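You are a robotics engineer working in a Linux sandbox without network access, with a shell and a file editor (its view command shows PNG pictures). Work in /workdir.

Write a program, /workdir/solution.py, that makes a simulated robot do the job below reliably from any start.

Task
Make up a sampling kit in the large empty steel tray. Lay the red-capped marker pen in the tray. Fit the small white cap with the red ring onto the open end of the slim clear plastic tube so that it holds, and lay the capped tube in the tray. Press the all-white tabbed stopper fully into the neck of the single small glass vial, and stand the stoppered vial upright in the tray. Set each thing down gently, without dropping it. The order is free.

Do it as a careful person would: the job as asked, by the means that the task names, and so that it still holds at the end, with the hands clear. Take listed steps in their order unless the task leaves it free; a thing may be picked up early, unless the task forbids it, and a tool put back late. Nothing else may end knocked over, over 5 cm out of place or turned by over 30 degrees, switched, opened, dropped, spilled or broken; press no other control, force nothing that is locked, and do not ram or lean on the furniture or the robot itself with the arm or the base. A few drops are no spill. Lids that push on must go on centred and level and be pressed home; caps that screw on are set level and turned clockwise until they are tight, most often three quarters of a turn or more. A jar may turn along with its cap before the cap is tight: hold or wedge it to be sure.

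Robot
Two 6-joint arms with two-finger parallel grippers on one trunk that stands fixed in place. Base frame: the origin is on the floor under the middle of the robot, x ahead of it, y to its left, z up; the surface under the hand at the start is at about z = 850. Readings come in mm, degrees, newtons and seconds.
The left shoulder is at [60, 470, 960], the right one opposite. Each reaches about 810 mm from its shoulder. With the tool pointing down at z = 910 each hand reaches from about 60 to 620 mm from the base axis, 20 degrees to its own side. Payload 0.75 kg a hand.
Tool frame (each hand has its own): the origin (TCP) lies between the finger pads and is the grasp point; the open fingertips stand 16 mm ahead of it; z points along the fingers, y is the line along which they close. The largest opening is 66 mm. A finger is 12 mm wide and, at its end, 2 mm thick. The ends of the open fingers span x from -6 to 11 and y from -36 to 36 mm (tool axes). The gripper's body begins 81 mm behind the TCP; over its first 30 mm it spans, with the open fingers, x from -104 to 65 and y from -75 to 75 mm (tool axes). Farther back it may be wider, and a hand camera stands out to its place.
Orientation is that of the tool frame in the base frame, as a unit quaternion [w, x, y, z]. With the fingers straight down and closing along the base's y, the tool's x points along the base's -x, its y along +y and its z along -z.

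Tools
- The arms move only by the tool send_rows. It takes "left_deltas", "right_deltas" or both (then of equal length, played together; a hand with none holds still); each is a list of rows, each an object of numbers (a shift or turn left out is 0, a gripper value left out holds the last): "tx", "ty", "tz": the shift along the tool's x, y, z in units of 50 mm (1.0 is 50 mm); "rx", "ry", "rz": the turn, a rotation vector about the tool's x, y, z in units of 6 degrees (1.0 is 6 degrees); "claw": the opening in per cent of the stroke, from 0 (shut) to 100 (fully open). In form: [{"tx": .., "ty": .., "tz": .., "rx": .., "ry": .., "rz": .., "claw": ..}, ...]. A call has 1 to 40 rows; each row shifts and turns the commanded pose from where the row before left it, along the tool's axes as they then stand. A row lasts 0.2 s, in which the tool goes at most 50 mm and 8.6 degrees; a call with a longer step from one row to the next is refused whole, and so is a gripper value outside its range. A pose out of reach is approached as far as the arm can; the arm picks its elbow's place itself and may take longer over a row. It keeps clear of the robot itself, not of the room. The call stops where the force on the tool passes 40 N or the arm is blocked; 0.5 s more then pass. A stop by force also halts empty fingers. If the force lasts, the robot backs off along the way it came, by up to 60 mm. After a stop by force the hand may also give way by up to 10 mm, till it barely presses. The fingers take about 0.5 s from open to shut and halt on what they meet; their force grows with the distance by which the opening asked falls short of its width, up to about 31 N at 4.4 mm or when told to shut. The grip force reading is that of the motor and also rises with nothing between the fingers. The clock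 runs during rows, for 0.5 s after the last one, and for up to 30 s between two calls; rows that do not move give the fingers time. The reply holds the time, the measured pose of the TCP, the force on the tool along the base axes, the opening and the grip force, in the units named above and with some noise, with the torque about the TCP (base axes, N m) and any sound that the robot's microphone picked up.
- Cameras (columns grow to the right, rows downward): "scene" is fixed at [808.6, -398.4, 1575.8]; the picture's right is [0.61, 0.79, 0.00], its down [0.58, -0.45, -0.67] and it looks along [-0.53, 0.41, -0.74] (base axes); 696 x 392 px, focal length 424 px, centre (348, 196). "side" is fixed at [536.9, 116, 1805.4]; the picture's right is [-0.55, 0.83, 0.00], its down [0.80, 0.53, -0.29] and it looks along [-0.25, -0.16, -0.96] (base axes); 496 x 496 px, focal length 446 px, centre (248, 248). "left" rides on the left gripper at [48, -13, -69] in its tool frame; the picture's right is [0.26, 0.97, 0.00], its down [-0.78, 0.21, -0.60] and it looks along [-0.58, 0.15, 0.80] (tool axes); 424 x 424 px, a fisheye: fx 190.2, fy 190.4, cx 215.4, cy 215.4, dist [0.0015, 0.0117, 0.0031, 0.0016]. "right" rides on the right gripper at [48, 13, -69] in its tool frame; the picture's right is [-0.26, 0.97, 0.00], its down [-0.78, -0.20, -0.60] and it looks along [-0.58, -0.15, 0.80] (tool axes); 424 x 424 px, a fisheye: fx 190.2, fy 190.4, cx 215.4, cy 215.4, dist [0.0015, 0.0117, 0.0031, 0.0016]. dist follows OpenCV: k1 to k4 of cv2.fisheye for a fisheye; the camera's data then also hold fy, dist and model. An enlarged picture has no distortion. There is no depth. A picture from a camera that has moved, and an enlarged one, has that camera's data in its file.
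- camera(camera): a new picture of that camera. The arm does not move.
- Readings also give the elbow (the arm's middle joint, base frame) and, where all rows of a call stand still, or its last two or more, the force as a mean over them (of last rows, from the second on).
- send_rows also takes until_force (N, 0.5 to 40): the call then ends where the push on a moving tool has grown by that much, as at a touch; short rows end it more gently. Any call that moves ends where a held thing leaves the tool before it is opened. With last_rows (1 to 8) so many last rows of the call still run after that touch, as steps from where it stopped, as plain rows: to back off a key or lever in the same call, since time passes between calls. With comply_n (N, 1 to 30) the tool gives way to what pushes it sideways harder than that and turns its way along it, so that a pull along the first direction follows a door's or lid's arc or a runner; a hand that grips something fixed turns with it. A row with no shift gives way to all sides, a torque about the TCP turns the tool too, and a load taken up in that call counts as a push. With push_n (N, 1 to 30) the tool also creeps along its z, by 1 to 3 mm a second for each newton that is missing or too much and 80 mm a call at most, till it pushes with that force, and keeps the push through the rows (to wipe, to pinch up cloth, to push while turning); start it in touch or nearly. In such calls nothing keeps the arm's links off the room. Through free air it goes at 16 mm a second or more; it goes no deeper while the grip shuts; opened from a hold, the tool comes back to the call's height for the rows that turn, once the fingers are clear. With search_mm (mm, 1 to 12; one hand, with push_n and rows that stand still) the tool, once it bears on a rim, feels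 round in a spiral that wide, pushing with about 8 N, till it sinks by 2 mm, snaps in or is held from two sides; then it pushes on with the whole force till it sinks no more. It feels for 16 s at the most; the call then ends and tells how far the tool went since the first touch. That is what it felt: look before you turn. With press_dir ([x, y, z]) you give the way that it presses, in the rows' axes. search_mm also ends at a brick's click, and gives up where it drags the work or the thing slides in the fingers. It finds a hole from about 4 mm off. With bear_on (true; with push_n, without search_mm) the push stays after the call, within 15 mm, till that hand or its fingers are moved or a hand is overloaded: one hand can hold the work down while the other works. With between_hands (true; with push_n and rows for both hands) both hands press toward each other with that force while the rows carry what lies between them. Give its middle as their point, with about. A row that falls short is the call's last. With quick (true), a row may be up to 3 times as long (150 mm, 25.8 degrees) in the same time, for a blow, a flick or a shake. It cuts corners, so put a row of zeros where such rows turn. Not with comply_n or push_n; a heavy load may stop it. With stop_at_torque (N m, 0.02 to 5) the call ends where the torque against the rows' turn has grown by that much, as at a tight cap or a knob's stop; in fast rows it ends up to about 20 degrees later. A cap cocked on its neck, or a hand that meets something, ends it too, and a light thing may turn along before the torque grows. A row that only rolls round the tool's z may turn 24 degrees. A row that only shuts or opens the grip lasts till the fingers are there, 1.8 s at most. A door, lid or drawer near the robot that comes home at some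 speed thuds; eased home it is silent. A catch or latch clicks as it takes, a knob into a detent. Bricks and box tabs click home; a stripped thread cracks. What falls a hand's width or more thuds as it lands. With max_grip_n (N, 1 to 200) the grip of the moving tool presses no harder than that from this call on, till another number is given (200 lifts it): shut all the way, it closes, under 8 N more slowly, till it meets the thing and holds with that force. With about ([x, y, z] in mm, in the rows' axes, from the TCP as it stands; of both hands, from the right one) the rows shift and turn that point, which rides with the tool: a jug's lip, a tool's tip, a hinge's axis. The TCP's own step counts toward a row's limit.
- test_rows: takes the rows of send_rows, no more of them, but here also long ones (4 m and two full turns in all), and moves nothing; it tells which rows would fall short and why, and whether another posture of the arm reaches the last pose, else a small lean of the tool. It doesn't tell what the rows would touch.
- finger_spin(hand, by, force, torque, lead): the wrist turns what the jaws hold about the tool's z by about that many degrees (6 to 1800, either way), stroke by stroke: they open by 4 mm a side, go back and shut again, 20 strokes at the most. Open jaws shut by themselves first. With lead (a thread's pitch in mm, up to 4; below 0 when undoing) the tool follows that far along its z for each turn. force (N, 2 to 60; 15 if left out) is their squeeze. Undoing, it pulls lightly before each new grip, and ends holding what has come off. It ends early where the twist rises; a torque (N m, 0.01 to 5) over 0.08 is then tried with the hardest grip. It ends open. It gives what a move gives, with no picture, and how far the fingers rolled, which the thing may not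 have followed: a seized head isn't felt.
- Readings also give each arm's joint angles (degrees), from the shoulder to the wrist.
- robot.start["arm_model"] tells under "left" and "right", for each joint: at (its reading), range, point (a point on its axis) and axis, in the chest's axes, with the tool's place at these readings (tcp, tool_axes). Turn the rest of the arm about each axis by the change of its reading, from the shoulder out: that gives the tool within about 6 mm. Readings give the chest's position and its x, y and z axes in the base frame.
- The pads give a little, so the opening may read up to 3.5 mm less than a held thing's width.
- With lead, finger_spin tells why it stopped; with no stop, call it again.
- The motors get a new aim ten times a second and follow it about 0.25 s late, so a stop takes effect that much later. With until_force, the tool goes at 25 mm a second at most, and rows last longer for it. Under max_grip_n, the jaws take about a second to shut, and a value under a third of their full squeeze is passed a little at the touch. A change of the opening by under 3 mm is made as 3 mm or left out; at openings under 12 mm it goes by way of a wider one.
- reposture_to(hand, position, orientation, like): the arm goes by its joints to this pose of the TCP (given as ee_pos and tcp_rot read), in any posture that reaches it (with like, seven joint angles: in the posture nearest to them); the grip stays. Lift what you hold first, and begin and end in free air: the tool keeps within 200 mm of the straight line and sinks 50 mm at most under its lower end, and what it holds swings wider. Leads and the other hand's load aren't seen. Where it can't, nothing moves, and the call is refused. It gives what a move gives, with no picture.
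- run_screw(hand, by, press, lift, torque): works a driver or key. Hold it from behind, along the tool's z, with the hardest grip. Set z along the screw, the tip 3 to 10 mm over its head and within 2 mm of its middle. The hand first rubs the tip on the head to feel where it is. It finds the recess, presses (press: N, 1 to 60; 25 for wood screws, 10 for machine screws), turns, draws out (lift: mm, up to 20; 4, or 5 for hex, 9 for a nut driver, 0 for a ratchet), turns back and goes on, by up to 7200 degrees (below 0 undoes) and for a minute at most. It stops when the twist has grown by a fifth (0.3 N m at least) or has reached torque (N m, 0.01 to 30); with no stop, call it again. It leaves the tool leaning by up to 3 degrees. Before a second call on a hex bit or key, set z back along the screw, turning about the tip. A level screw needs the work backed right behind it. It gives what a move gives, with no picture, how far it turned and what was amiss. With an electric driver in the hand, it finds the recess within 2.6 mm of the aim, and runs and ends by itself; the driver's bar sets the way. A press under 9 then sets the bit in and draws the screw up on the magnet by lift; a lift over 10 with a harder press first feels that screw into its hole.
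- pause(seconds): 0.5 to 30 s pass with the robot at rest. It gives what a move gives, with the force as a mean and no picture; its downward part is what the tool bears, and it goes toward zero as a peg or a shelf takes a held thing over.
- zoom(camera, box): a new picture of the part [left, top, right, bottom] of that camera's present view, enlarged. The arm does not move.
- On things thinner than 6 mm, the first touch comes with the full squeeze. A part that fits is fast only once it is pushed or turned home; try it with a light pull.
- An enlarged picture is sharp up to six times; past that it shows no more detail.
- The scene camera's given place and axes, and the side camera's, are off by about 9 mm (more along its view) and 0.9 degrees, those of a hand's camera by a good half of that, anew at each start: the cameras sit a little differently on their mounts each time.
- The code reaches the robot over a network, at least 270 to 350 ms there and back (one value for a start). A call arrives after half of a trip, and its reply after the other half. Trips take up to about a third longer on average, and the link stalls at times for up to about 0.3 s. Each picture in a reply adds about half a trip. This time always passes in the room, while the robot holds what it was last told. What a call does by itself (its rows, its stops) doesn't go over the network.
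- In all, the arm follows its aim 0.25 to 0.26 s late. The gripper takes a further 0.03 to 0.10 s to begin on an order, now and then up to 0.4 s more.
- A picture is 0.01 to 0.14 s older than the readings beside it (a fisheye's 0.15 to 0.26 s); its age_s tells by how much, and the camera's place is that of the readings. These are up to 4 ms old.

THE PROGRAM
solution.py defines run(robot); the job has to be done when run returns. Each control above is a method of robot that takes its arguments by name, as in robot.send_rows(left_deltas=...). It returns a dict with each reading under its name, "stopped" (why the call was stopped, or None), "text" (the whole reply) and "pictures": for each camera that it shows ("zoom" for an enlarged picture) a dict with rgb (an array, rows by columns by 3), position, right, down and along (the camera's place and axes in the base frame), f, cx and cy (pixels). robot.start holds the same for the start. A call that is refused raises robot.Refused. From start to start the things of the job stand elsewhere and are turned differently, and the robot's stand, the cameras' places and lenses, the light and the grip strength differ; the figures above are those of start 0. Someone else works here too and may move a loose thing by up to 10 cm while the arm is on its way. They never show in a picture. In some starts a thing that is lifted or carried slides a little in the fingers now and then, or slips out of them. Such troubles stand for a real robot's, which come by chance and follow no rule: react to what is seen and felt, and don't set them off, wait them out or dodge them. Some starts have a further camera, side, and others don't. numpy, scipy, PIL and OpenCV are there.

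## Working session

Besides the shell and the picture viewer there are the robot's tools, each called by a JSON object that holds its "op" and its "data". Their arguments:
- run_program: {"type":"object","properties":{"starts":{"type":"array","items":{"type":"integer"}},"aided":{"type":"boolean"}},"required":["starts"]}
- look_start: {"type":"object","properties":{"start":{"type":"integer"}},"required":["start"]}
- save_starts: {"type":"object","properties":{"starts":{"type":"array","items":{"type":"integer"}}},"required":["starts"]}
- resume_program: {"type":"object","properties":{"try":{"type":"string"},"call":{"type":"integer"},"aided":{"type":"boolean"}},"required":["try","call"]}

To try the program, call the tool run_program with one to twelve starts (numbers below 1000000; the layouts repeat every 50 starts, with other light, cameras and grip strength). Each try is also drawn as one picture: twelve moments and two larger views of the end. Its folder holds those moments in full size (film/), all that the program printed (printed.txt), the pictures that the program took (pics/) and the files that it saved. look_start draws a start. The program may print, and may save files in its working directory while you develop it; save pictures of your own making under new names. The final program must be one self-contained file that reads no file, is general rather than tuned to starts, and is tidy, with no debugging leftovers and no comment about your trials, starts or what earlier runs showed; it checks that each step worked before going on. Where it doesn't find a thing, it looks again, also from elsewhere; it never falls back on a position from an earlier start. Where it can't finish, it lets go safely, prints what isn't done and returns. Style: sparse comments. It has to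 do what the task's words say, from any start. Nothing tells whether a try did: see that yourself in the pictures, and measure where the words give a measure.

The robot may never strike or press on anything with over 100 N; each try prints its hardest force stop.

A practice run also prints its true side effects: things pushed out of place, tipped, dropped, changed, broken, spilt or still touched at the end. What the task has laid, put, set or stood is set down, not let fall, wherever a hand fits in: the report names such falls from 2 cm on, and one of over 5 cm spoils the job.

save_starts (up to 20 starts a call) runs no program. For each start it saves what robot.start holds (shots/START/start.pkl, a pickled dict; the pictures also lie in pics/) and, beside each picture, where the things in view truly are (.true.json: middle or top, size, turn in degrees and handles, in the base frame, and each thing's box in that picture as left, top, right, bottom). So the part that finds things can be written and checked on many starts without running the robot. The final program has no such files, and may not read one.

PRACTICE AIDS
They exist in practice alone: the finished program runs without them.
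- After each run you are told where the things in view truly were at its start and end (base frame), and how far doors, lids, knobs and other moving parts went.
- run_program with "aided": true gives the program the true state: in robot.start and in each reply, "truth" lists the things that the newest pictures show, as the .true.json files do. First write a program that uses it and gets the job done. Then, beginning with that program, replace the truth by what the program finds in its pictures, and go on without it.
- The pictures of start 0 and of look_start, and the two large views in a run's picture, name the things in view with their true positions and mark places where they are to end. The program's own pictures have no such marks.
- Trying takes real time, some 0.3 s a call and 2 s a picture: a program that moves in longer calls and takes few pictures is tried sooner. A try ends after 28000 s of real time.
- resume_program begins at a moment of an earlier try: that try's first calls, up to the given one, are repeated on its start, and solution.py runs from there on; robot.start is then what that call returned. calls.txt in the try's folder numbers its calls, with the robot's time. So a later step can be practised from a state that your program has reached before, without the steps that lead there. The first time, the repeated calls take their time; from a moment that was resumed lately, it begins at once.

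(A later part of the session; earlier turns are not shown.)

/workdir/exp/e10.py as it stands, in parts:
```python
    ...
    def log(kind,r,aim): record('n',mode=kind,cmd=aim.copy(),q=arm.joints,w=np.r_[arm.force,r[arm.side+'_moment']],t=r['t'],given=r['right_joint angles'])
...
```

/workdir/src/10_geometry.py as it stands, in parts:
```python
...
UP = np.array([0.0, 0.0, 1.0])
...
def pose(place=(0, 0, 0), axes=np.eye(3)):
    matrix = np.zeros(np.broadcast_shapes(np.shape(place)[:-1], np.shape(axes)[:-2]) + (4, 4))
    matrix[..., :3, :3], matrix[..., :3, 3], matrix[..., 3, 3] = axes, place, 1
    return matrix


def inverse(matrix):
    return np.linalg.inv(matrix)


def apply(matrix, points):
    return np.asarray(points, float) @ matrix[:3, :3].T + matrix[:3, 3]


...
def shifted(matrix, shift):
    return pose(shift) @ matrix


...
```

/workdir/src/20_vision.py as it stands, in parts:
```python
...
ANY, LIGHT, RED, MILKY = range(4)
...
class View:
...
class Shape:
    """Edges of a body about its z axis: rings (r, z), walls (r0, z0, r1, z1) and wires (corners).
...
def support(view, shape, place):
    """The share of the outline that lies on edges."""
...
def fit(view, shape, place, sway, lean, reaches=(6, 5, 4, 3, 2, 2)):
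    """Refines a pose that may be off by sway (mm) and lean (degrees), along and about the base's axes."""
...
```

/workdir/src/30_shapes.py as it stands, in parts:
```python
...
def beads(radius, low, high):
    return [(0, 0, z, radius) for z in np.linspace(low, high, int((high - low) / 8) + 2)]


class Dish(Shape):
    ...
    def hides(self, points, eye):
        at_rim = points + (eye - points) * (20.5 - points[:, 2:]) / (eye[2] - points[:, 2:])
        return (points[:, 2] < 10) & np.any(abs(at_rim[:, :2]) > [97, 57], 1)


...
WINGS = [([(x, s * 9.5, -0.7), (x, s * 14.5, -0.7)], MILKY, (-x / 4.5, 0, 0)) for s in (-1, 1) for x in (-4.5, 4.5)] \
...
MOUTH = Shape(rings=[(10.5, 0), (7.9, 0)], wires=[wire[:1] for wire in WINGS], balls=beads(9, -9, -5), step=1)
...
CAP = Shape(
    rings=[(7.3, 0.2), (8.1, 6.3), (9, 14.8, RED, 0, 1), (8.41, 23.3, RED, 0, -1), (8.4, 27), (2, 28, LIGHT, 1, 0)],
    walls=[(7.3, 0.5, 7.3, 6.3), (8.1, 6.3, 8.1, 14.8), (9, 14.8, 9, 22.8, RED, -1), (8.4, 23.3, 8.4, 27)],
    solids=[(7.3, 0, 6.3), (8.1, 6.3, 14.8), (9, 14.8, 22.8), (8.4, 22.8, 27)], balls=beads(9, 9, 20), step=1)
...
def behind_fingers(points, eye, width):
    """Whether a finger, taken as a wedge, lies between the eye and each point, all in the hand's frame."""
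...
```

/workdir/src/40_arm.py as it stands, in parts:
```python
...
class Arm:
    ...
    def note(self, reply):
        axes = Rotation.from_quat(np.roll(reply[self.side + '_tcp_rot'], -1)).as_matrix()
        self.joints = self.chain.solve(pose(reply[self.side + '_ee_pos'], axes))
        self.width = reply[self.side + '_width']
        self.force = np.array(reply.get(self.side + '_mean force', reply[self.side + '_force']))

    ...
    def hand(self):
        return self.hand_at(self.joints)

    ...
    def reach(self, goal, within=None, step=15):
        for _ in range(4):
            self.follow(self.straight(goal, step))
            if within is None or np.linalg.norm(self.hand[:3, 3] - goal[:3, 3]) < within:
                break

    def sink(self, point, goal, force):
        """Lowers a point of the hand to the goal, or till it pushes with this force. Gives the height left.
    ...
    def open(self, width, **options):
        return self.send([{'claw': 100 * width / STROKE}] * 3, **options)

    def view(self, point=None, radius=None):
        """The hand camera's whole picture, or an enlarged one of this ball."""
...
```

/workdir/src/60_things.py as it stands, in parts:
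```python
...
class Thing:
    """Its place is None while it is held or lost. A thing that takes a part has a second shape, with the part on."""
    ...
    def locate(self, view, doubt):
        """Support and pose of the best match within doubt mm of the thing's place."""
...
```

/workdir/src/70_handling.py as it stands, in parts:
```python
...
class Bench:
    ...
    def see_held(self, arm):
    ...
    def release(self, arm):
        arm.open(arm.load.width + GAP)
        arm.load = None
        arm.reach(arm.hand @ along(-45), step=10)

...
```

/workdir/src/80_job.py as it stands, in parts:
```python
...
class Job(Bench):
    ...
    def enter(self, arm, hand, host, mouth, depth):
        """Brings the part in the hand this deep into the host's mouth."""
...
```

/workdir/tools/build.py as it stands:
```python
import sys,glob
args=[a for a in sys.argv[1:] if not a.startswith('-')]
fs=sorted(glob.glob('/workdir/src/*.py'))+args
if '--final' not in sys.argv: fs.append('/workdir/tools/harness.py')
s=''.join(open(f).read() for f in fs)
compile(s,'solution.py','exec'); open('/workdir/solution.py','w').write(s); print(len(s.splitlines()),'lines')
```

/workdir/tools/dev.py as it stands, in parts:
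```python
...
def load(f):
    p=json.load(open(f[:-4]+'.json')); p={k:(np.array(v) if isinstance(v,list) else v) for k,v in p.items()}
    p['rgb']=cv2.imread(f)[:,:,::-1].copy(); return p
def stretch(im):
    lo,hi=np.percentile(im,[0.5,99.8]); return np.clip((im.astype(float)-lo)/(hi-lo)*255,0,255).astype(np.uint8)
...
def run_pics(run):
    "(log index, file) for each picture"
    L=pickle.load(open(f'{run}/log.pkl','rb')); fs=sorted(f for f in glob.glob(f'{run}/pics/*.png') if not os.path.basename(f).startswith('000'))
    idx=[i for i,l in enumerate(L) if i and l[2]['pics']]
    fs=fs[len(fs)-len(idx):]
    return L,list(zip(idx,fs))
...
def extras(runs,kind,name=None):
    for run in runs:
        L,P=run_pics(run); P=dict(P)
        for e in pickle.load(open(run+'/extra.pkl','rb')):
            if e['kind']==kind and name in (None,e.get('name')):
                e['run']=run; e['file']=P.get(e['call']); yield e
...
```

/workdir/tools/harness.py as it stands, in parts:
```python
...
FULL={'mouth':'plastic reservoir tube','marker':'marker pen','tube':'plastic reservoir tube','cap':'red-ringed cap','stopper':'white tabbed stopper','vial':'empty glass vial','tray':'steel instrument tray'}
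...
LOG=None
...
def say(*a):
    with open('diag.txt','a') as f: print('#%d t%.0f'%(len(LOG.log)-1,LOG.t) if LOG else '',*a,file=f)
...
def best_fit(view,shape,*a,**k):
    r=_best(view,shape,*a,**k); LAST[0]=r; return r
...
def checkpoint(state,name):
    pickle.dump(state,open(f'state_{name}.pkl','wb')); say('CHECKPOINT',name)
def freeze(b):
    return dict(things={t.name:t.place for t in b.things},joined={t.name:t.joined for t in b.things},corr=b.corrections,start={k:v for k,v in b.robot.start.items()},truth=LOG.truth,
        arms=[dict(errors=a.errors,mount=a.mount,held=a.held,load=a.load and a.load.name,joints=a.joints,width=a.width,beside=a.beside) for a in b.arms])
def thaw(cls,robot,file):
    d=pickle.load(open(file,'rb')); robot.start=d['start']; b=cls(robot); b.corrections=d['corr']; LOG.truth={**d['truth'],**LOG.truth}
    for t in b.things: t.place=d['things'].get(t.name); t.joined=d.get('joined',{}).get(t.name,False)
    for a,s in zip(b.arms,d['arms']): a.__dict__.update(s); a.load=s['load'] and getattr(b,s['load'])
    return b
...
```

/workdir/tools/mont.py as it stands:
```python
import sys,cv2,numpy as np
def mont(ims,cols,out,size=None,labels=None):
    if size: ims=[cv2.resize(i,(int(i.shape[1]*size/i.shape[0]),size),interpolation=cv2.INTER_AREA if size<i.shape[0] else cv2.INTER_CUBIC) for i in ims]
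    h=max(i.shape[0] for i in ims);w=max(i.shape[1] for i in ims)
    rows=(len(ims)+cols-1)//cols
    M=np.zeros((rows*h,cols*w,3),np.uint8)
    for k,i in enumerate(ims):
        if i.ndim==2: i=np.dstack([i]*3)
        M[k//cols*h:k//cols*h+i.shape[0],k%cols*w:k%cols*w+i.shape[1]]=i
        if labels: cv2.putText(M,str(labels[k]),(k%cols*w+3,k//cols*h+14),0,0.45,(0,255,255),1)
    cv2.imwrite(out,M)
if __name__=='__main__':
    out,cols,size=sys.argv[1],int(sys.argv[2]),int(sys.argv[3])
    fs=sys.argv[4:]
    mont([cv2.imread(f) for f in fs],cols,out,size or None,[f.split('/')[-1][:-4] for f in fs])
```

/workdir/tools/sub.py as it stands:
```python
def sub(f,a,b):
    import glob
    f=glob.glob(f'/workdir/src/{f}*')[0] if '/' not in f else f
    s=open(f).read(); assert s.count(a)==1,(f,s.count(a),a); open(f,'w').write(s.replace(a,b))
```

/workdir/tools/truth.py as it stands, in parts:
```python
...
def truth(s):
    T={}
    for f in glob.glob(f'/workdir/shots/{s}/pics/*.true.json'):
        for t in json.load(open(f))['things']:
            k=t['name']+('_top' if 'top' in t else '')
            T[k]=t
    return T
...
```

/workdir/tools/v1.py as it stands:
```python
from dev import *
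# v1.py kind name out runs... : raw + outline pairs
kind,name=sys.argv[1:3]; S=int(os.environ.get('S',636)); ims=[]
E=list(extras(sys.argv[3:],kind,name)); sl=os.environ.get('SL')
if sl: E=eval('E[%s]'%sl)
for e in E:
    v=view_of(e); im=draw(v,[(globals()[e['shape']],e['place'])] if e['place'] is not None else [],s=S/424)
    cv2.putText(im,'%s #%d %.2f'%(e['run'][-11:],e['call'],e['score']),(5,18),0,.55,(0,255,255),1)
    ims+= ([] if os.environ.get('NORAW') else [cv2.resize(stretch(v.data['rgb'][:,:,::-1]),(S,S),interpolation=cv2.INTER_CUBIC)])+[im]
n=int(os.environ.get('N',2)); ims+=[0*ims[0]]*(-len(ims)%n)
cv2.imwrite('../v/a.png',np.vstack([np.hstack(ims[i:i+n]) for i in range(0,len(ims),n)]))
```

View /workdir/v/b.png

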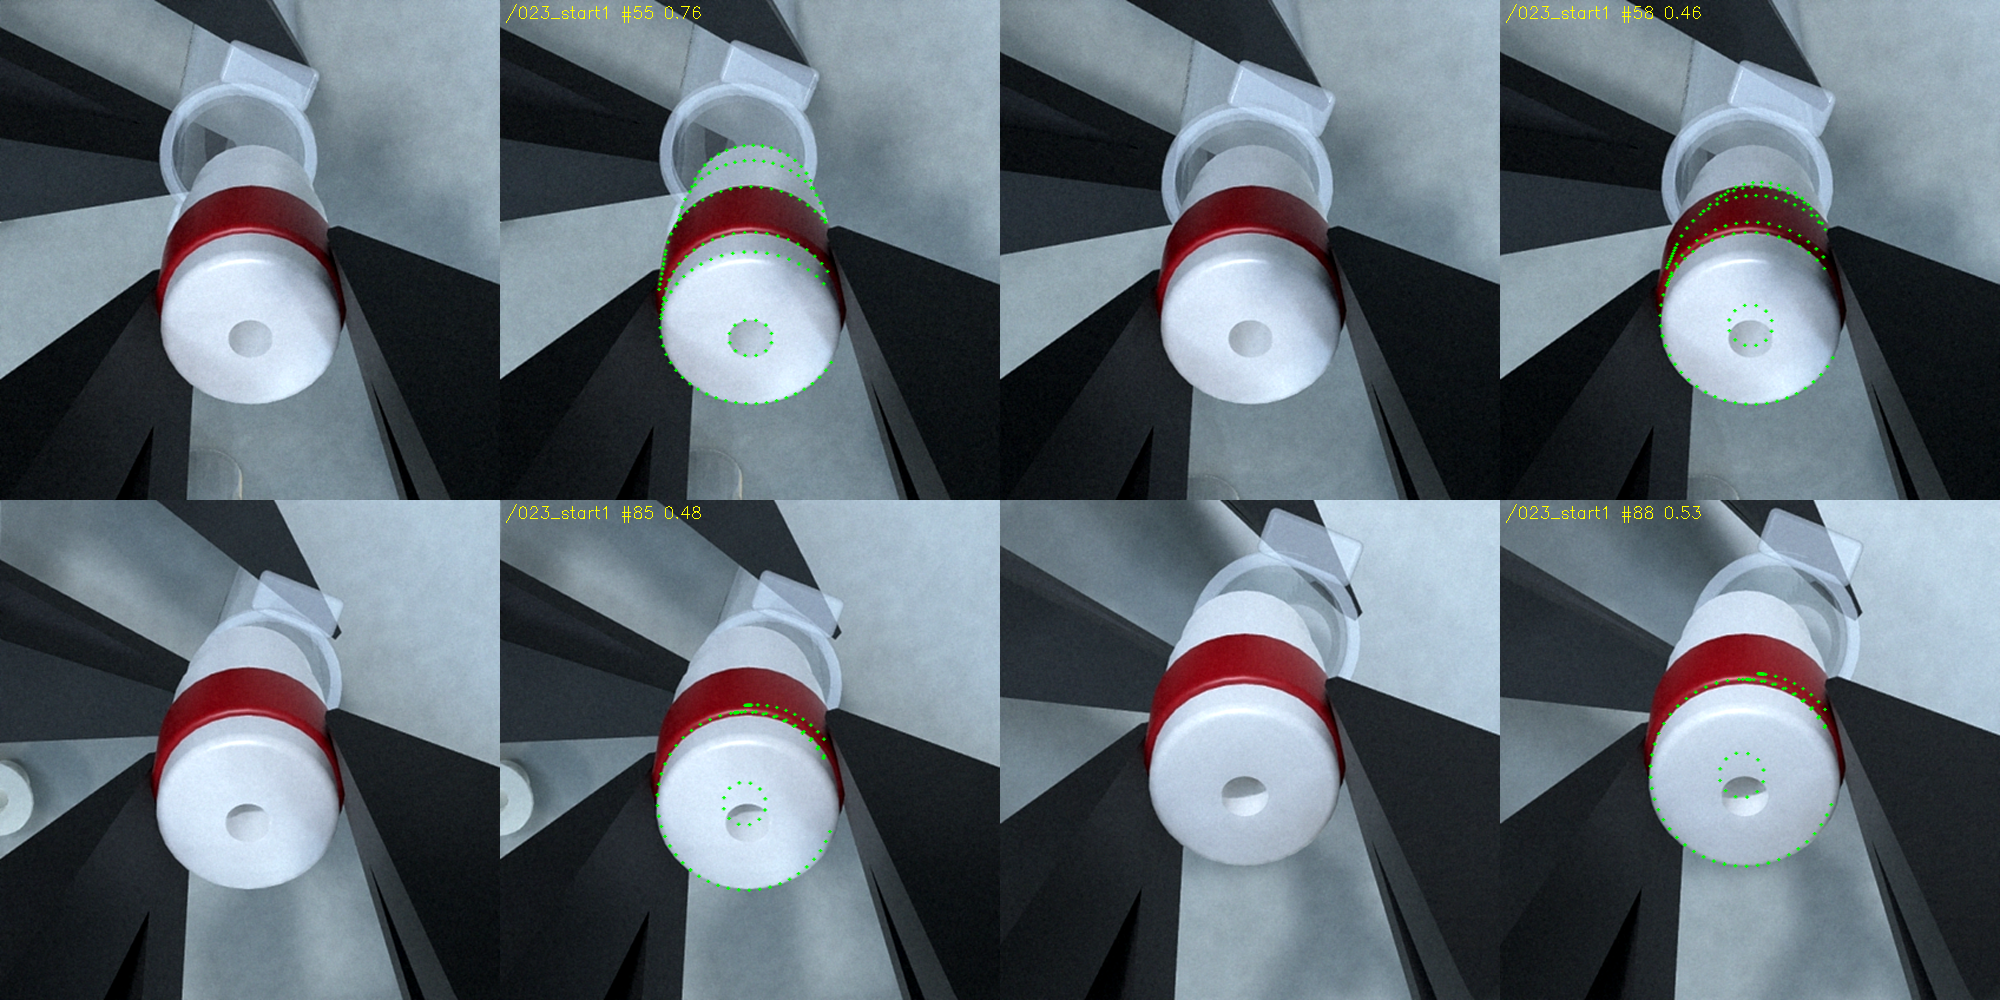

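View /workdir/v/a.png

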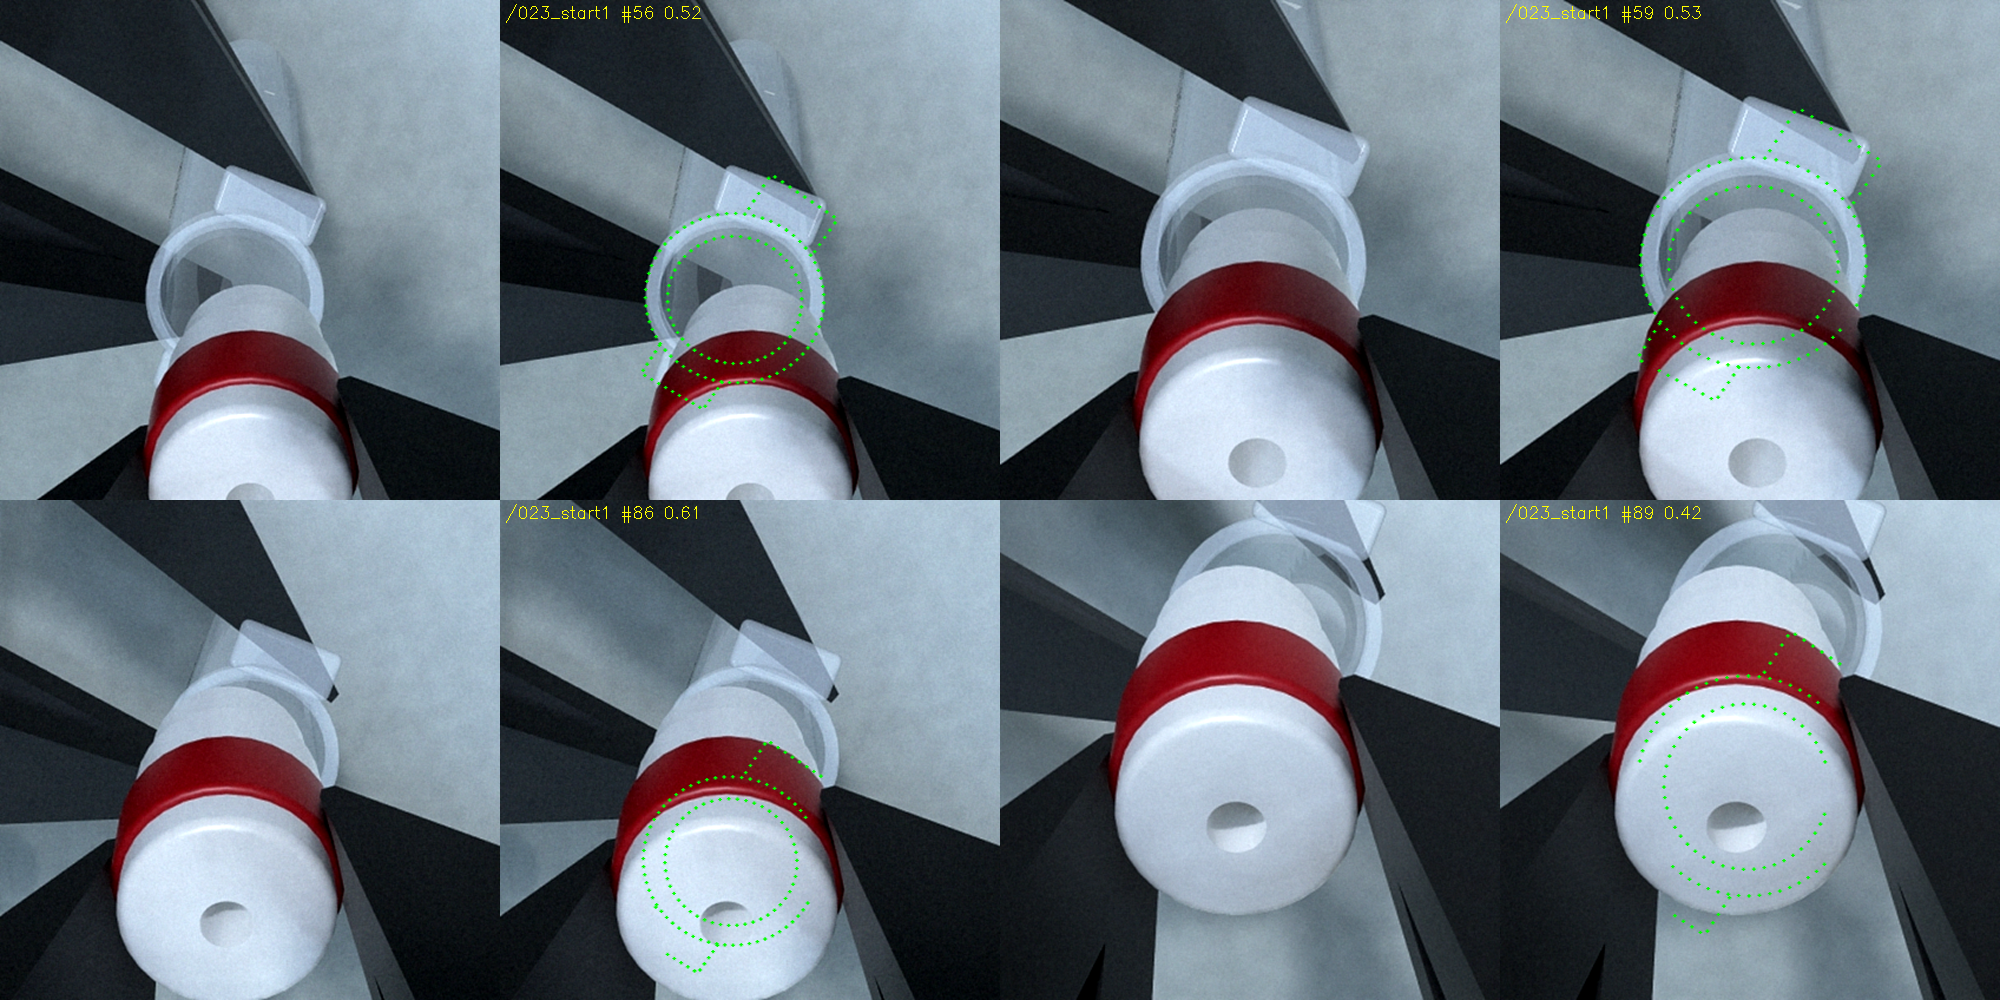

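```bash
cd /workdir/tools && S=700 N=2 python3 v1.py held tube ../runs/023_start1
```

```text
(no output)
```

View /workdir/v/a.png

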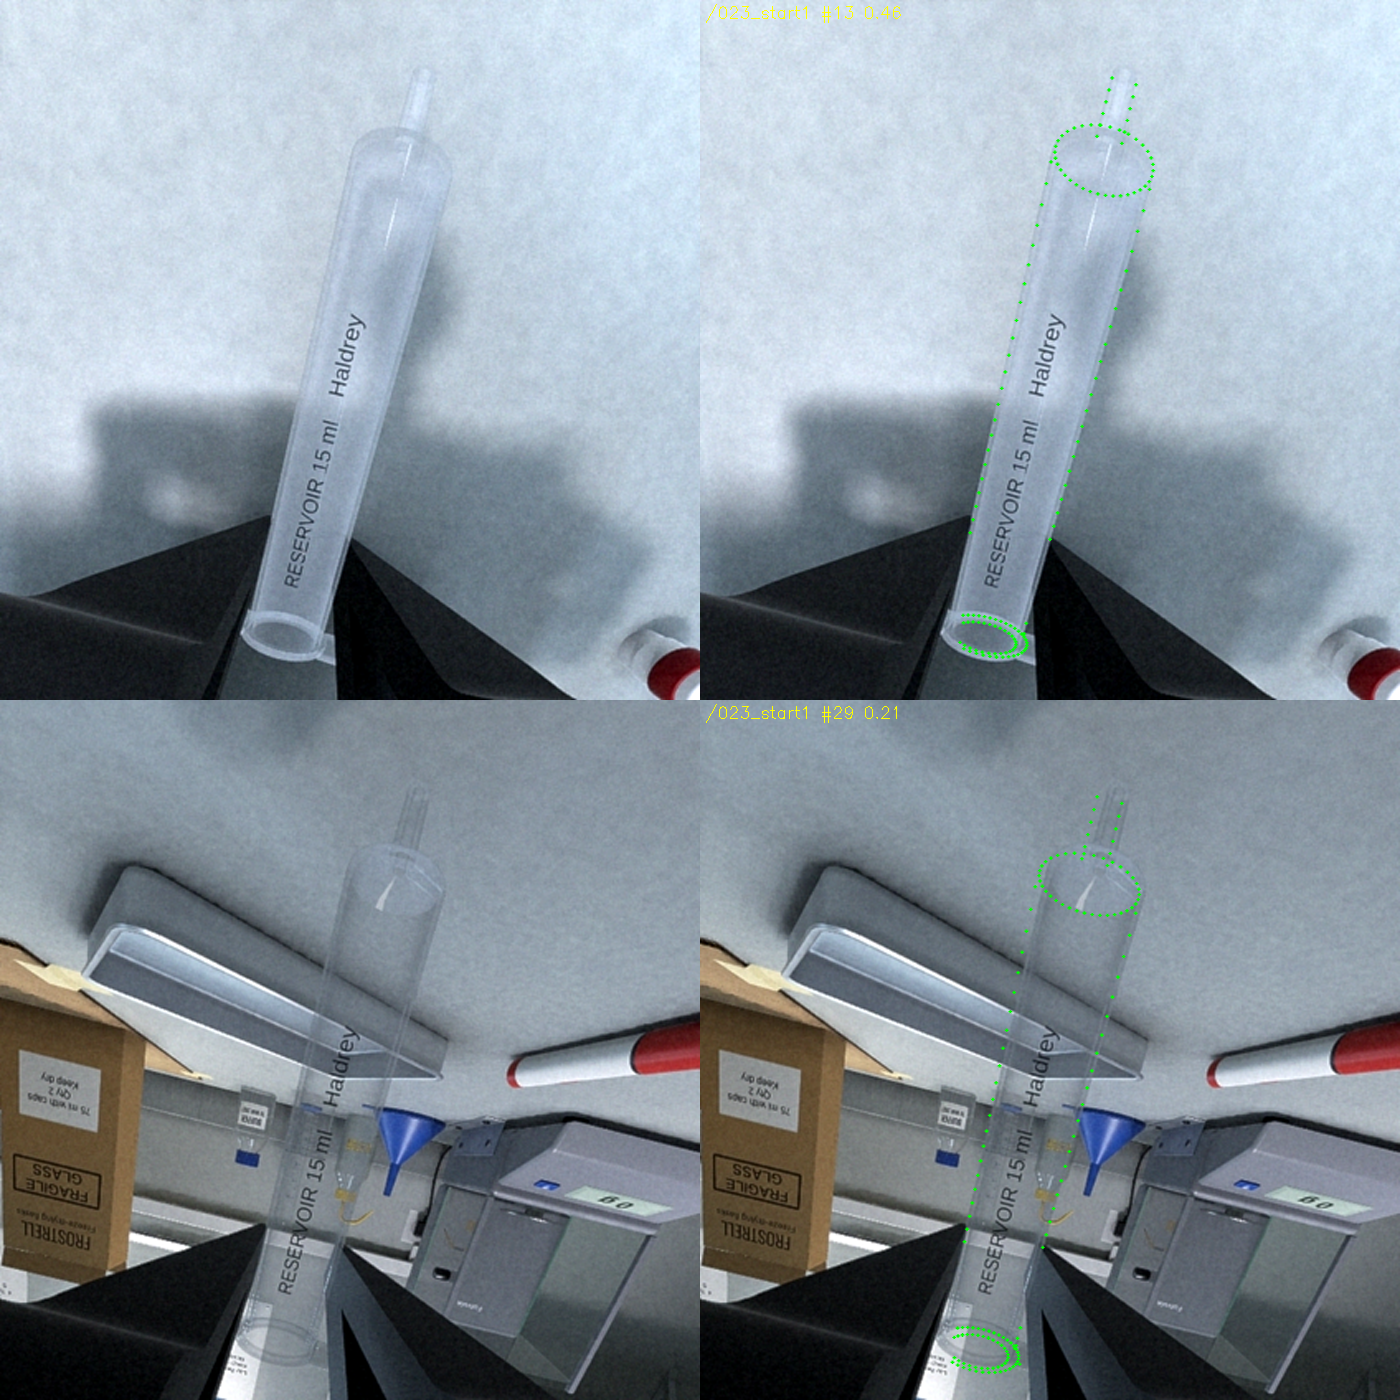

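```bash
cd /workdir && python3 - <<'E'
import sys; sys.path.insert(0,'tools')
from sub import sub
sub('30','''MOUTH = Shape(rings=[(10.5, 0), (7.9, 0)], wires=[wire[:1] for wire in WINGS], balls=beads(9, -9, -5), step=1)''',
'''MOUTH = Shape(rings=[(10.5, 0, MILKY, -1, 0), (8.85, 0, MILKY, 1, 0)], balls=beads(9, -9, -5), step=1)''')
sub('70','''        score, held = best_fit(view, shape, [place for _, place in found[:6]], [3, 1, 3], [2, 5, 2])
''','''        score, held = best_fit(view, shape, [arm.held, *(place for _, place in found[:15])], [3, 1, 3], [2, 5, 2])
''')
E
cat > tools/h1.py <<'E'
from dev import *
# refit held / mouth looks offline
for e in extras(sys.argv[1:],'look','mouth'):
    pic=load(e['file']); eye=e['mount'][:3,3]; back=inverse(e['hand']); held=[h for h in extras([e['run']],'held','cap')][1]['place']
    v=View(pic,e['hand']@e['mount'],lambda p:behind_fingers(apply(back,p),eye,e['width'])|CAP.hides(apply(inverse(held)@back,p),apply(inverse(held),eye),.5))
    t=Thing('mouth',[MOUTH]); c=np.array(e['truth']['centre']); t.place=pose(c+[0,-3,52]); s,p=t.locate(v,4)
    print(e['call'],'%.2f'%s,p[:3,3]-c-[0,0,52],(e['hand']@held)[:3,3])
    for r0,r1,z in ((10.5,8.85,0),(10.5,8.7,0),(10.5,9,0),(10.5,8.85,-.7)):
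        S=Shape(rings=[(10.5,0,MILKY,-1,0),(r1,z,MILKY,1,0)],step=1); q=fit(v,S,p,5,.5); print('   ',r1,z,'%.2f'%support(v,S,q),q[:3,3]-c-[0,0,52])
E
cd tools && python3 h1.py ../runs/023_start1
```

```text
56 0.70 [-0.4  -4.76  0.46] [306.43 -75.51 975.41]
    8.85 0 0.69 [-0.41 -4.72  0.56]
    8.7 0 0.60 [-0.55 -4.5   0.75]
    9 0 0.70 [-0.28 -4.99  0.03]
    8.85 -0.7 0.68 [-0.4  -4.74  0.94]
59 0.68 [-0.39 -4.82  0.39] [305.55 -77.45 963.25]
    8.85 0 0.68 [-0.4  -4.8   0.44]
    8.7 0 0.56 [-0.54 -4.58  0.56]
    9 0 0.70 [-0.29 -5.    0.15]
    8.85 -0.7 0.69 [-0.36 -4.88  0.58]
86 0.69 [ 0.51 -4.45 -0.05] [301.56 -74.23 980.22]
    8.85 0 0.68 [ 0.53 -4.47 -0.17]
    8.7 0 0.57 [ 0.62 -4.43 -1.06]
    9 0 0.70 [ 0.37 -4.38  1.21]
    8.85 -0.7 0.73 [ 0.51 -4.46  0.25]
89 0.69 [ 0.26 -4.22  0.13] [304.07 -81.08 968.94]
    8.85 0 0.69 [ 0.27 -4.23  0.21]
    8.7 0 0.62 [ 0.19 -4.08 -0.46]
    9 0 0.64 [ 0.23 -4.35  0.34]
    8.85 -0.7 0.70 [ 0.24 -4.17 -0.05]
```

```bash
cd /workdir && sed -i 's/(8.85, 0, MILKY, 1, 0)\], balls/(8.85, -0.5, MILKY, 1, 0)], balls/' src/30_shapes.py && cat > exp/e14.py <<'E'


def show(n,last=99):
    for e in [e for e in LOG.extra[n:] if e['kind']=='sink'][-last:]:
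        say('   ',e['miss'],'%.1f %.1f'%(e['push'],e['lead']),e['force'].round(1))
def tru(b,tag='',cam='right'):
    b.robot.camera(camera=cam); say(tag,[(n,LOG.truth[FULL[n]]['centre'],LOG.truth[FULL[n]]['tilt'],LOG.truth[FULL[n]]['foot_top_z']) for n in ('cap','tube')])
def run(robot):
    f='/workdir/runs/023_start1/state_t.pkl'
    b=thaw(Job,robot,f); d=pickle.load(open(f,'rb')); hand=d['hand']; holder,fitter=b.left,b.right
    mouth=Thing('mouth',[MOUTH]); mouth.place=holder.hand@holder.held
    n=len(LOG.extra); b.enter(fitter,hand,mouth,0,6); show(n,12); tru(b,'in',fitter.side)
    checkpoint(dict(freeze(b),hand=hand,holder=holder.side,mouth=mouth.place),'u')
    n=len(LOG.extra); fitter.sink(fitter.held[:3,3],apply(mouth.place,-25*UP),25); show(n); tru(b,'pressed',fitter.side)
    b.see_held(fitter)
    checkpoint(dict(freeze(b),hand=hand,holder=holder.side,mouth=mouth.place),'v')
    b.release(fitter); tru(b,'released',fitter.side)
    fitter.view(mouth.place[:3,3],25)
    holder.view(apply(holder.hand@holder.held,[0,0,0]),30)
E
python3 tools/build.py exp/e14.py; sed -n '128,133p' runs/023_start1/calls.txt | cut -c1-100
```

```text
1242 lines
128 396.3 s send_rows
129 397.5 s send_rows
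130 397.9 s camera
131 404.8 s send_rows
132 406.9 s send_rows
133 408.7 s send_rows
```

{"op": "resume_program", "data": {"try": "023_start1", "call": 130, "aided": true}}

```text
start 1: the program ran to its end; ended at 504 s after 59 calls; force stops 0; side effects: reservoir is still touched; picture: runs/024_start1/film.png
truly, at the start (base frame, mm): marker pen middle [455.0, 56.0, 859.0], turned 164.0 degrees; steel instrument tray top [512.0, -124.0, 851.0], turned 54.0 degrees; plastic reservoir tube middle [298.0, 72.0, 859.0], turned -91.0 degrees; white tabbed stopper middle [267.0, -150.0, 860.0], turned 154.0 degrees; vial neck top [361.0, -216.0, 882.0], turned 41.0 degrees; empty glass vial middle [361.0, -216.0, 872.0], turned 41.0 degrees; red-ringed cap middle [250.0, -50.0, 864.0], turned -90.0 degrees; steel instrument tray middle [512.0, -124.0, 861.0], turned 54.0 degrees
truly, at the end (base frame, mm): marker pen middle [455.0, 56.0, 859.0], turned 164.0 degrees; steel instrument tray top [512.0, -124.0, 851.0], turned 54.0 degrees; plastic reservoir tube middle [306.0, -73.0, 902.0], turned 97.0 degrees; white tabbed stopper middle [267.0, -150.0, 860.0], turned 154.0 degrees; vial neck top [361.0, -216.0, 882.0], turned 41.0 degrees; empty glass vial middle [361.0, -216.0, 872.0], turned 41.0 degrees; red-ringed cap middle [306.0, -75.0, 961.0], turned 161.0 degrees; steel instrument tray middle [512.0, -124.0, 861.0], turned 54.0 degrees
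truly, parts that move: lab balance tare button slides from 0 (shut) to 2 (open) mm: -0 at the start, -0 to -0 on the way, -0 at the end
```

```bash
cd /workdir && cat runs/024_start1/diag.txt
```

```text
#4 t409 held r cap w16.5 0.77 moved [ 0.   0.  -0.3] [ 0.5 -0.  -0.3] err [-0.1 -3.5  0.1] tilt 0.3/1
#5 t409 look r mouth (10,) 0.64 moved [-1.  -2.9  3.7] err [-0.  -3.9  0.9] tilt 1.0/1
#7 t413 held r cap w16.5 0.76 moved [-0. -0.  0.] [-0.  0.  0.] err [ 0.1 -3.7  1. ] tilt 1.2/1
#8 t413 look r mouth (4,) 0.65 moved [ 0.  -0.3  0.1] err [-0.  -4.2  1. ] tilt 1.0/1
#28 t453 sink r 6 left -0.3 n 20 miss [-0.41  0.46] max 0.9 push 0.0 [-0.5  0.2  3.6]
#28 t453     [ -0.16  -1.11 -12.13] 0.7 0.7 [-0.1 -0.5  3. ]
#28 t453     [  0.08  -0.17 -11.85] 1.7 1.7 [-6.4 -9.8 -2.4]
#28 t453     [  0.44  -0.39 -11.72] 3.1 3.1 [-7.2 -9.3 -1.7]
#28 t453     [ 0.36  0.48 -8.94] 0.0 0.9 [ -7.7 -11.6  -2.6]
#28 t453     [ 0.29 -0.36 -7.83] 0.0 1.6 [-4.3 -6.1  0.7]
#28 t453     [ 0.32 -0.24 -6.21] 0.0 1.3 [-10.3 -14.9  -5.2]
#28 t453     [-0.34 -0.29 -5.63] 0.2 1.6 [ -7.2 -11.5  -2.4]
#28 t453     [ 0.3  -0.09 -5.02] 1.3 2.7 [ -7.9 -11.   -2.3]
#28 t453     [-0.37 -0.14 -2.7 ] 0.0 0.9 [-6.6 -9.2  0.4]
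#28 t453     [-0.83 -0.37 -2.51] 1.5 2.4 [-4.9 -6.5  0.3]
#28 t453     [-0.49 -0.19 -0.7 ] 0.0 1.5 [-2.2 -3.4  1.8]
#28 t453     [-0.41  0.46  0.31] 0.0 2.1 [-0.5  0.2  3.6]
#29 t453 in [('cap', [306.0, -75.0, 964.0], 1, [950.0, 979.0]), ('tube', [306.0, -74.0, 903.0], 1, [851.0, 956.0])]
#29 t453 CHECKPOINT u
#45 t484 SOUND heard snap
#52 t496 sink r 25 left 14.8 n 23 miss [0.12 0.11] max 0.8 push 25.5 [-4.4 -7.8 18.4]
#52 t496     [ -0.64   1.06 -18.48] 0.0 -8.7 [4.9 9.2 2.6]
#52 t496     [ -0.85   0.79 -17.17] 0.0 -7.8 [ 6.6 11.8  4. ]
#52 t496     [ -0.55   0.88 -17.1 ] 1.6 -6.1 [6.4 9.2 3. ]
#52 t496     [ -0.53   0.74 -16.8 ] 3.1 -4.7 [5.8 8.6 4. ]
#52 t496     [ -0.16   0.89 -16.98] 4.1 -3.7 [0.4 1.2 0.1]
#52 t496     [ -0.53   0.44 -16.99] 5.3 -2.5 [1.6 2.8 2.3]
#52 t496     [ -0.55   0.42 -16.89] 6.8 -1.0 [-5.1 -7.6 -1.6]
#52 t496     [ -0.96   0.26 -16.89] 8.4 0.6 [-2.9 -5.8 -0.3]
#52 t496     [ -0.52   0.59 -16.9 ] 8.9 1.1 [-1.3 -3.3  1.2]
#52 t496     [ -0.94   0.12 -16.79] 10.0 2.3 [-2.8 -5.8  1. ]
#52 t496     [ -0.8    0.06 -16.57] 9.5 1.7 [-0.8 -1.5  4.1]
#52 t496     [ -0.82  -0.07 -16.37] 10.7 3.0 [ -5.9 -10.2   0. ]
#52 t496     [ -0.74  -0.38 -16.47] 11.8 4.0 [ 1.2 -0.8  8.1]
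#52 t496     [ -0.59  -0.2  -16.27] 12.6 4.9 [ -8.6 -14.9   0.2]
#52 t496     [ -0.5   -0.3  -16.07] 14.1 6.3 [-0.1 -1.9  9.1]
#52 t496     [ -0.26  -0.12 -15.68] 15.1 7.3 [-3.7 -6.6  6.9]
#52 t496     [ -0.22   0.14 -15.06] 16.9 9.1 [ 5.2  6.7 16.1]
#52 t496     [ -0.12   0.14 -14.96] 18.4 10.7 [ 1.2  0.6 15.6]
#52 t496     [ -0.12   0.14 -14.96] 19.9 12.2 [ 1.4 -1.  15.9]
#52 t496     [ -0.08   0.06 -14.98] 21.4 13.7 [-2.8 -6.1 13.4]
#52 t496     [ -0.08   0.11 -14.88] 22.3 14.5 [ 1.9  0.8 20.2]
#52 t496     [  0.05   0.22 -14.91] 24.2 16.5 [ -7.5 -12.6  12.8]
#52 t496     [  0.12   0.11 -14.79] 25.5 17.7 [-4.4 -7.8 18.4]
#53 t496 pressed [('cap', [306.0, -74.0, 961.0], 2, [947.0, 975.0]), ('tube', [306.0, -73.0, 902.0], 1, [850.0, 954.0])]
#54 t496 held r cap w16.5 0.72 moved [-0.  -0.  -0.1] [ 0.1 -0.2 -0.3] err [-0.1 -4.2  0.4] tilt 1.2/1
#54 t496 CHECKPOINT v
#57 t502 released [('cap', [306.0, -75.0, 961.0], 1, [947.0, 975.0]), ('tube', [306.0, -73.0, 902.0], 1, [850.0, 955.0])]
#59 t502 end; cpu 3
```

```bash
cd /workdir && python3 - <<'E'
import sys; sys.path.insert(0,'tools')
from dev import *
L,P=run_pics('runs/024_start1')
print(L[45][2]['text'])
ims=[cv2.resize(stretch(cv2.imread(f)),(700,700),interpolation=cv2.INTER_CUBIC) for i,f in P[-2:]]
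cv2.imwrite('v/a.png',np.hstack(ims))
print(L[53][2]['truth'])
E
```

```text
t: 483.6
left_ee_pos: [302.3, -70.5, 941.7]
left_tcp_rot: [0.609, 0.052, 0.791, -0.032]
left_force: [0.2, 2.1, -0.9]
left_mean force: [-0.59, 1.5, -1.29]
left_moment: [-0.02, -0.12, 0.06]
left_width: 16.9
left_grip_force: 33.3
left_joint angles: [84.4, 44.9, 0.0, 72.5, -82.1, 72.4, 113.8]
left_elbow: [84.9, 216.9, 1131.0]
right_ee_pos: [304.9, -78.2, 983.7]
right_tcp_rot: [-0.038, 0.404, 0.914, 0.001]
right_force: [5.9, 7.0, 16.6]
right_mean force: [5.23, 6.7, 16.12]
right_moment: [-0.35, -0.04, -0.05]
right_width: 16.5
right_grip_force: 33.3
right_joint angles: [56.1, 21.7, 0.0, 74.8, 4.3, 84.1, 103.3]
right_elbow: [153.0, -332.0, 1217.3]
right joints allow a turn about the tool's z of: [70.0, -270.0]
chest position: [-0.1, 0.2, 959.9]
chest axes: [[1.0, 0.0, 0.0001], [0.0, 1.0, 0.0], [-0.0001, 0.0, 1.0]]
heard: snap
[{'name': 'marker pen', 'centre': [455.0, 56.0, 859.0], 'size': [135.0, 20.0, 18.0], 'yaw': 164.0, 'tilt': 0, 'foot_top_z': [850.0, 868.0]}, {'name': 'steel instrument tray', 'top': [512.0, -124.0, 851.0], 'size': [196.0, 116.0], 'yaw': 54.0}, {'name': 'plastic reservoir tube', 'centre': [306.0, -73.0, 902.0], 'size': [29.0, 21.0, 104.0], 'yaw': 97.0, 'tilt': 1, 'foot_top_z': [850.0, 954.0]}, {'name': 'white tabbed stopper', 'centre': [267.0, -150.0, 860.0], 'size': [20.0, 20.0, 20.0], 'yaw': 154.0, 'tilt': 0, 'foot_top_z': [850.0, 870.0]}, {'name': 'vial neck', 'top': [361.0, -216.0, 882.0], 'size': [14.0, 14.0], 'yaw': 41.0}, {'name': 'empty glass vial', 'centre': [361.0, -216.0, 872.0], 'size': [24.0, 24.0, 45.0], 'yaw': 41.0, 'tilt': 0, 'foot_top_z': [850.0, 895.0]}, {'name': 'red-ringed cap', 'centre': [306.0, -74.0, 961.0], 'size': [18.0, 18.0, 28.0], 'yaw': 161.0, 'tilt': 2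, 'foot_top_z': [947.0, 975.0]}, {'name': 'steel instrument tray', 'centre': [512.0, -124.0, 861.0], 'size': [207.0, 127.0, 22.0], 'yaw': 54.0, 'tilt': 0, 'foot_top_z': [850.0, 872.0]}]
```

View /workdir/v/a.png

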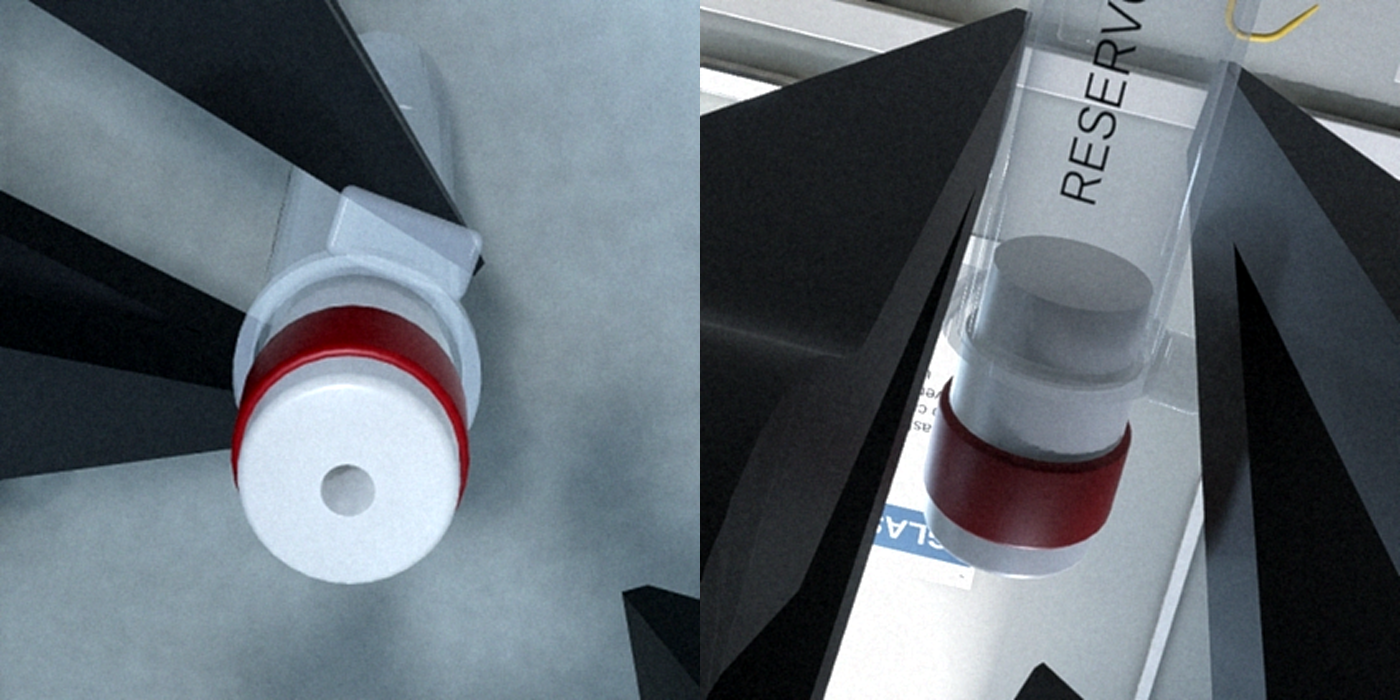

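```bash
cd /workdir && cat exp/e12.py exp/e10.py
cat > exp/e15.py <<'E'


def tru(b,tag='',cam='right'):
    b.robot.camera(camera=cam); say(tag,[(n,LOG.truth[FULL[n]]['centre'],LOG.truth[FULL[n]]['tilt'],LOG.truth[FULL[n]]['foot_top_z']) for n in ('cap','tube')])
def run(robot):
    f='/workdir/runs/024_start1/state_v.pkl'
    b=thaw(Job,robot,f); holder,fitter=b.left,b.right
    h=fitter.hand; g=holder.hand
    for up in (3,6,9,12,16,22):
        fitter.reach(shifted(fitter.hand,up*UP),step=3); holder.note(LOG.log[-1][2])
        say(up,fitter.hand[:3,3]-h[:3,3],holder.hand[:3,3]-g[:3,3],fitter.force,holder.force); tru(b)
E
python3 tools/build.py exp/e15.py
```

```text
def show(n,last=99):
    for e in [e for e in LOG.extra[n:] if e['kind']=='sink'][-last:]:
        say('   ',e['miss'],'%.1f %.1f'%(e['push'],e['lead']),e['force'].round(1))
def tru(b,tag=''):
    b.robot.camera(camera='right'); say(tag,[(n,LOG.truth[FULL[n]]['centre'],LOG.truth[FULL[n]]['tilt'],LOG.truth[FULL[n]]['foot_top_z']) for n in ('stopper','vial')])
def run(robot):
    b=thaw(Bench,robot,'/workdir/runs/018_start1/state_c.pkl')
    s,v,arm=b.stopper,b.vial,b.right
    arm.send([{}]); arm.reach(shifted(arm.hand,12*UP),step=4)
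    v.place=pose(v.place[:3,3]); axes=arm.hand[:3,:3]; axes=turn_between(axes[:,2],-UP)@axes
    def at(z,x=0): return pose(apply(v.place,[0,0,z])+x*axes[:,0],axes)
    for f in (0,1):
        if f:
            arm.open(11); arm.reach(at(56,-1),within=1.5); n=len(LOG.extra)
            arm.sink(np.zeros(3),at(30,-1)[:3,3],3); r=arm.send([{}]*10,push_n=30); say(r['text'][-400:],arm.force); tru(b,'pressed')
            arm.reach(at(60),step=5)
        arm.open(20); arm.reach(at(56,7),within=1.5)
        arm.sink(np.zeros(3),at(47,7)[:3,3],4); arm.open(0); w=arm.width
        arm.reach(shifted(arm.hand,7*UP),step=3); tru(b,'pulled w%.1f'%w)
        held=LOG.truth[FULL['vial']]['foot_top_z'][0]>852
        arm.sink(np.zeros(3),at(47,7)[:3,3],4); arm.open(20); arm.reach(at(60),step=5); tru(b,'back')
        if held: break


def run(robot):
    b=thaw(Bench,robot,'/workdir/runs/012_start1/state_a.pkl'); b.tube.place=None
    arm=b.right
    arm.travel(pose([360,-216,BENCH+100],DOWN),100)
    def log(kind,r,aim): record('n',mode=kind,cmd=aim.copy(),q=arm.joints,w=np.r_[arm.force,r[arm.side+'_moment']],t=r['t'],given=r['right_joint angles'])
    aim=arm.joints+arm.chain.play(arm.joints)[0]
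    for kind,j,tail in (('wrist',4,[]),('wrist wig',4,[{'rz':.4},{'rz':-.4}]),('wrist wig2',4,[{'rz':.5},{'rz':-1},{'rz':.5}]),('waist',0,[]),('waist wig',0,[{'rz':.4},{'rz':-.4}])):
        for k in range(28):
            new=aim+np.eye(6)[j]*(0.1 if j else 0.06)*(1 if k<14 else -1)
            r=arm.send(arm.rows([aim,new])+tail+[{}]*2); aim=new; log(kind,r,aim)
1234 lines
```

{"op": "resume_program", "data": {"try": "024_start1", "call": 184, "aided": true}}

```text
start 1: the program ran to its end; ended at 517 s after 12 calls; force stops 0; side effects: reservoir is still touched; reservoir/cap is still touched; picture: runs/025_start1/film.png
truly, at the start (base frame, mm): marker pen middle [455.0, 56.0, 859.0], turned 164.0 degrees; steel instrument tray top [512.0, -124.0, 851.0], turned 54.0 degrees; plastic reservoir tube middle [298.0, 72.0, 859.0], turned -91.0 degrees; white tabbed stopper middle [267.0, -150.0, 860.0], turned 154.0 degrees; vial neck top [361.0, -216.0, 882.0], turned 41.0 degrees; empty glass vial middle [361.0, -216.0, 872.0], turned 41.0 degrees; red-ringed cap middle [250.0, -50.0, 864.0], turned -90.0 degrees; steel instrument tray middle [512.0, -124.0, 861.0], turned 54.0 degrees
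truly, at the end (base frame, mm): marker pen middle [455.0, 56.0, 859.0], turned 164.0 degrees; steel instrument tray top [512.0, -124.0, 851.0], turned 54.0 degrees; plastic reservoir tube middle [305.0, -75.0, 911.0], turned 97.0 degrees; white tabbed stopper middle [267.0, -150.0, 860.0], turned 154.0 degrees; vial neck top [361.0, -216.0, 882.0], turned 41.0 degrees; empty glass vial middle [361.0, -216.0, 872.0], turned 41.0 degrees; red-ringed cap middle [305.0, -77.0, 1025.0], turned 161.0 degrees; steel instrument tray middle [512.0, -124.0, 861.0], turned 54.0 degrees
```

```bash
cd /workdir && cat runs/025_start1/diag.txt
```

```text
#1 t500 3 [-0.04 -1.16  0.43] [-0.1  -0.69  0.1 ] [ 3.7  6.4 -2.2] [-0.3  0.4 -0.9]
#2 t500  [('cap', [306.0, -75.0, 961.0], 1, [947.0, 976.0]), ('tube', [305.0, -74.0, 902.0], 1, [850.0, 955.0])]
#3 t502 6 [-0.09 -2.36  2.99] [-0.23 -1.7   3.04] [ 0.6  0.8 -5.9] [-0.2 -0.4  1.3]
#4 t502  [('cap', [305.0, -76.0, 964.0], 2, [950.0, 978.0]), ('tube', [306.0, -75.0, 905.0], 1, [853.0, 957.0])]
#5 t505 9 [ 0.19 -3.23 11.04] [ 0.44 -3.16 11.12] [-2.7 -4.4 -9.2] [-0.6  2.1  4.6]
#6 t505  [('cap', [306.0, -77.0, 972.0], 2, [958.0, 986.0]), ('tube', [306.0, -77.0, 913.0], 1, [861.0, 965.0])]
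#7 t508 SOUND heard pop
#7 t508 12 [ 0.39 -2.76 21.31] [-0.35 -2.   10.97] [ 1.8  3.6 -4.2] [-1.   3.7  3.5]
#8 t508  [('cap', [306.0, -76.0, 982.0], 2, [968.0, 997.0]), ('tube', [305.0, -75.0, 913.0], 0, [861.0, 965.0])]
#9 t512 16 [ 0.32 -2.93 40.28] [ 0.05 -1.56  9.96] [-3.6 -6.6 -7.8] [-0.1  3.5  3.5]
#10 t512  [('cap', [305.0, -76.0, 1001.0], 2, [987.0, 1016.0]), ('tube', [305.0, -75.0, 912.0], 0, [860.0, 964.0])]
#11 t516 22 [-0.37 -3.65 64.18] [-0.16 -1.45  9.13] [ 2.4  2.9 -1. ] [-1.   3.1  2.8]
#12 t516  [('cap', [305.0, -77.0, 1025.0], 2, [1011.0, 1040.0]), ('tube', [305.0, -75.0, 911.0], 0, [859.0, 963.0])]
#12 t516 end; cpu 1
```

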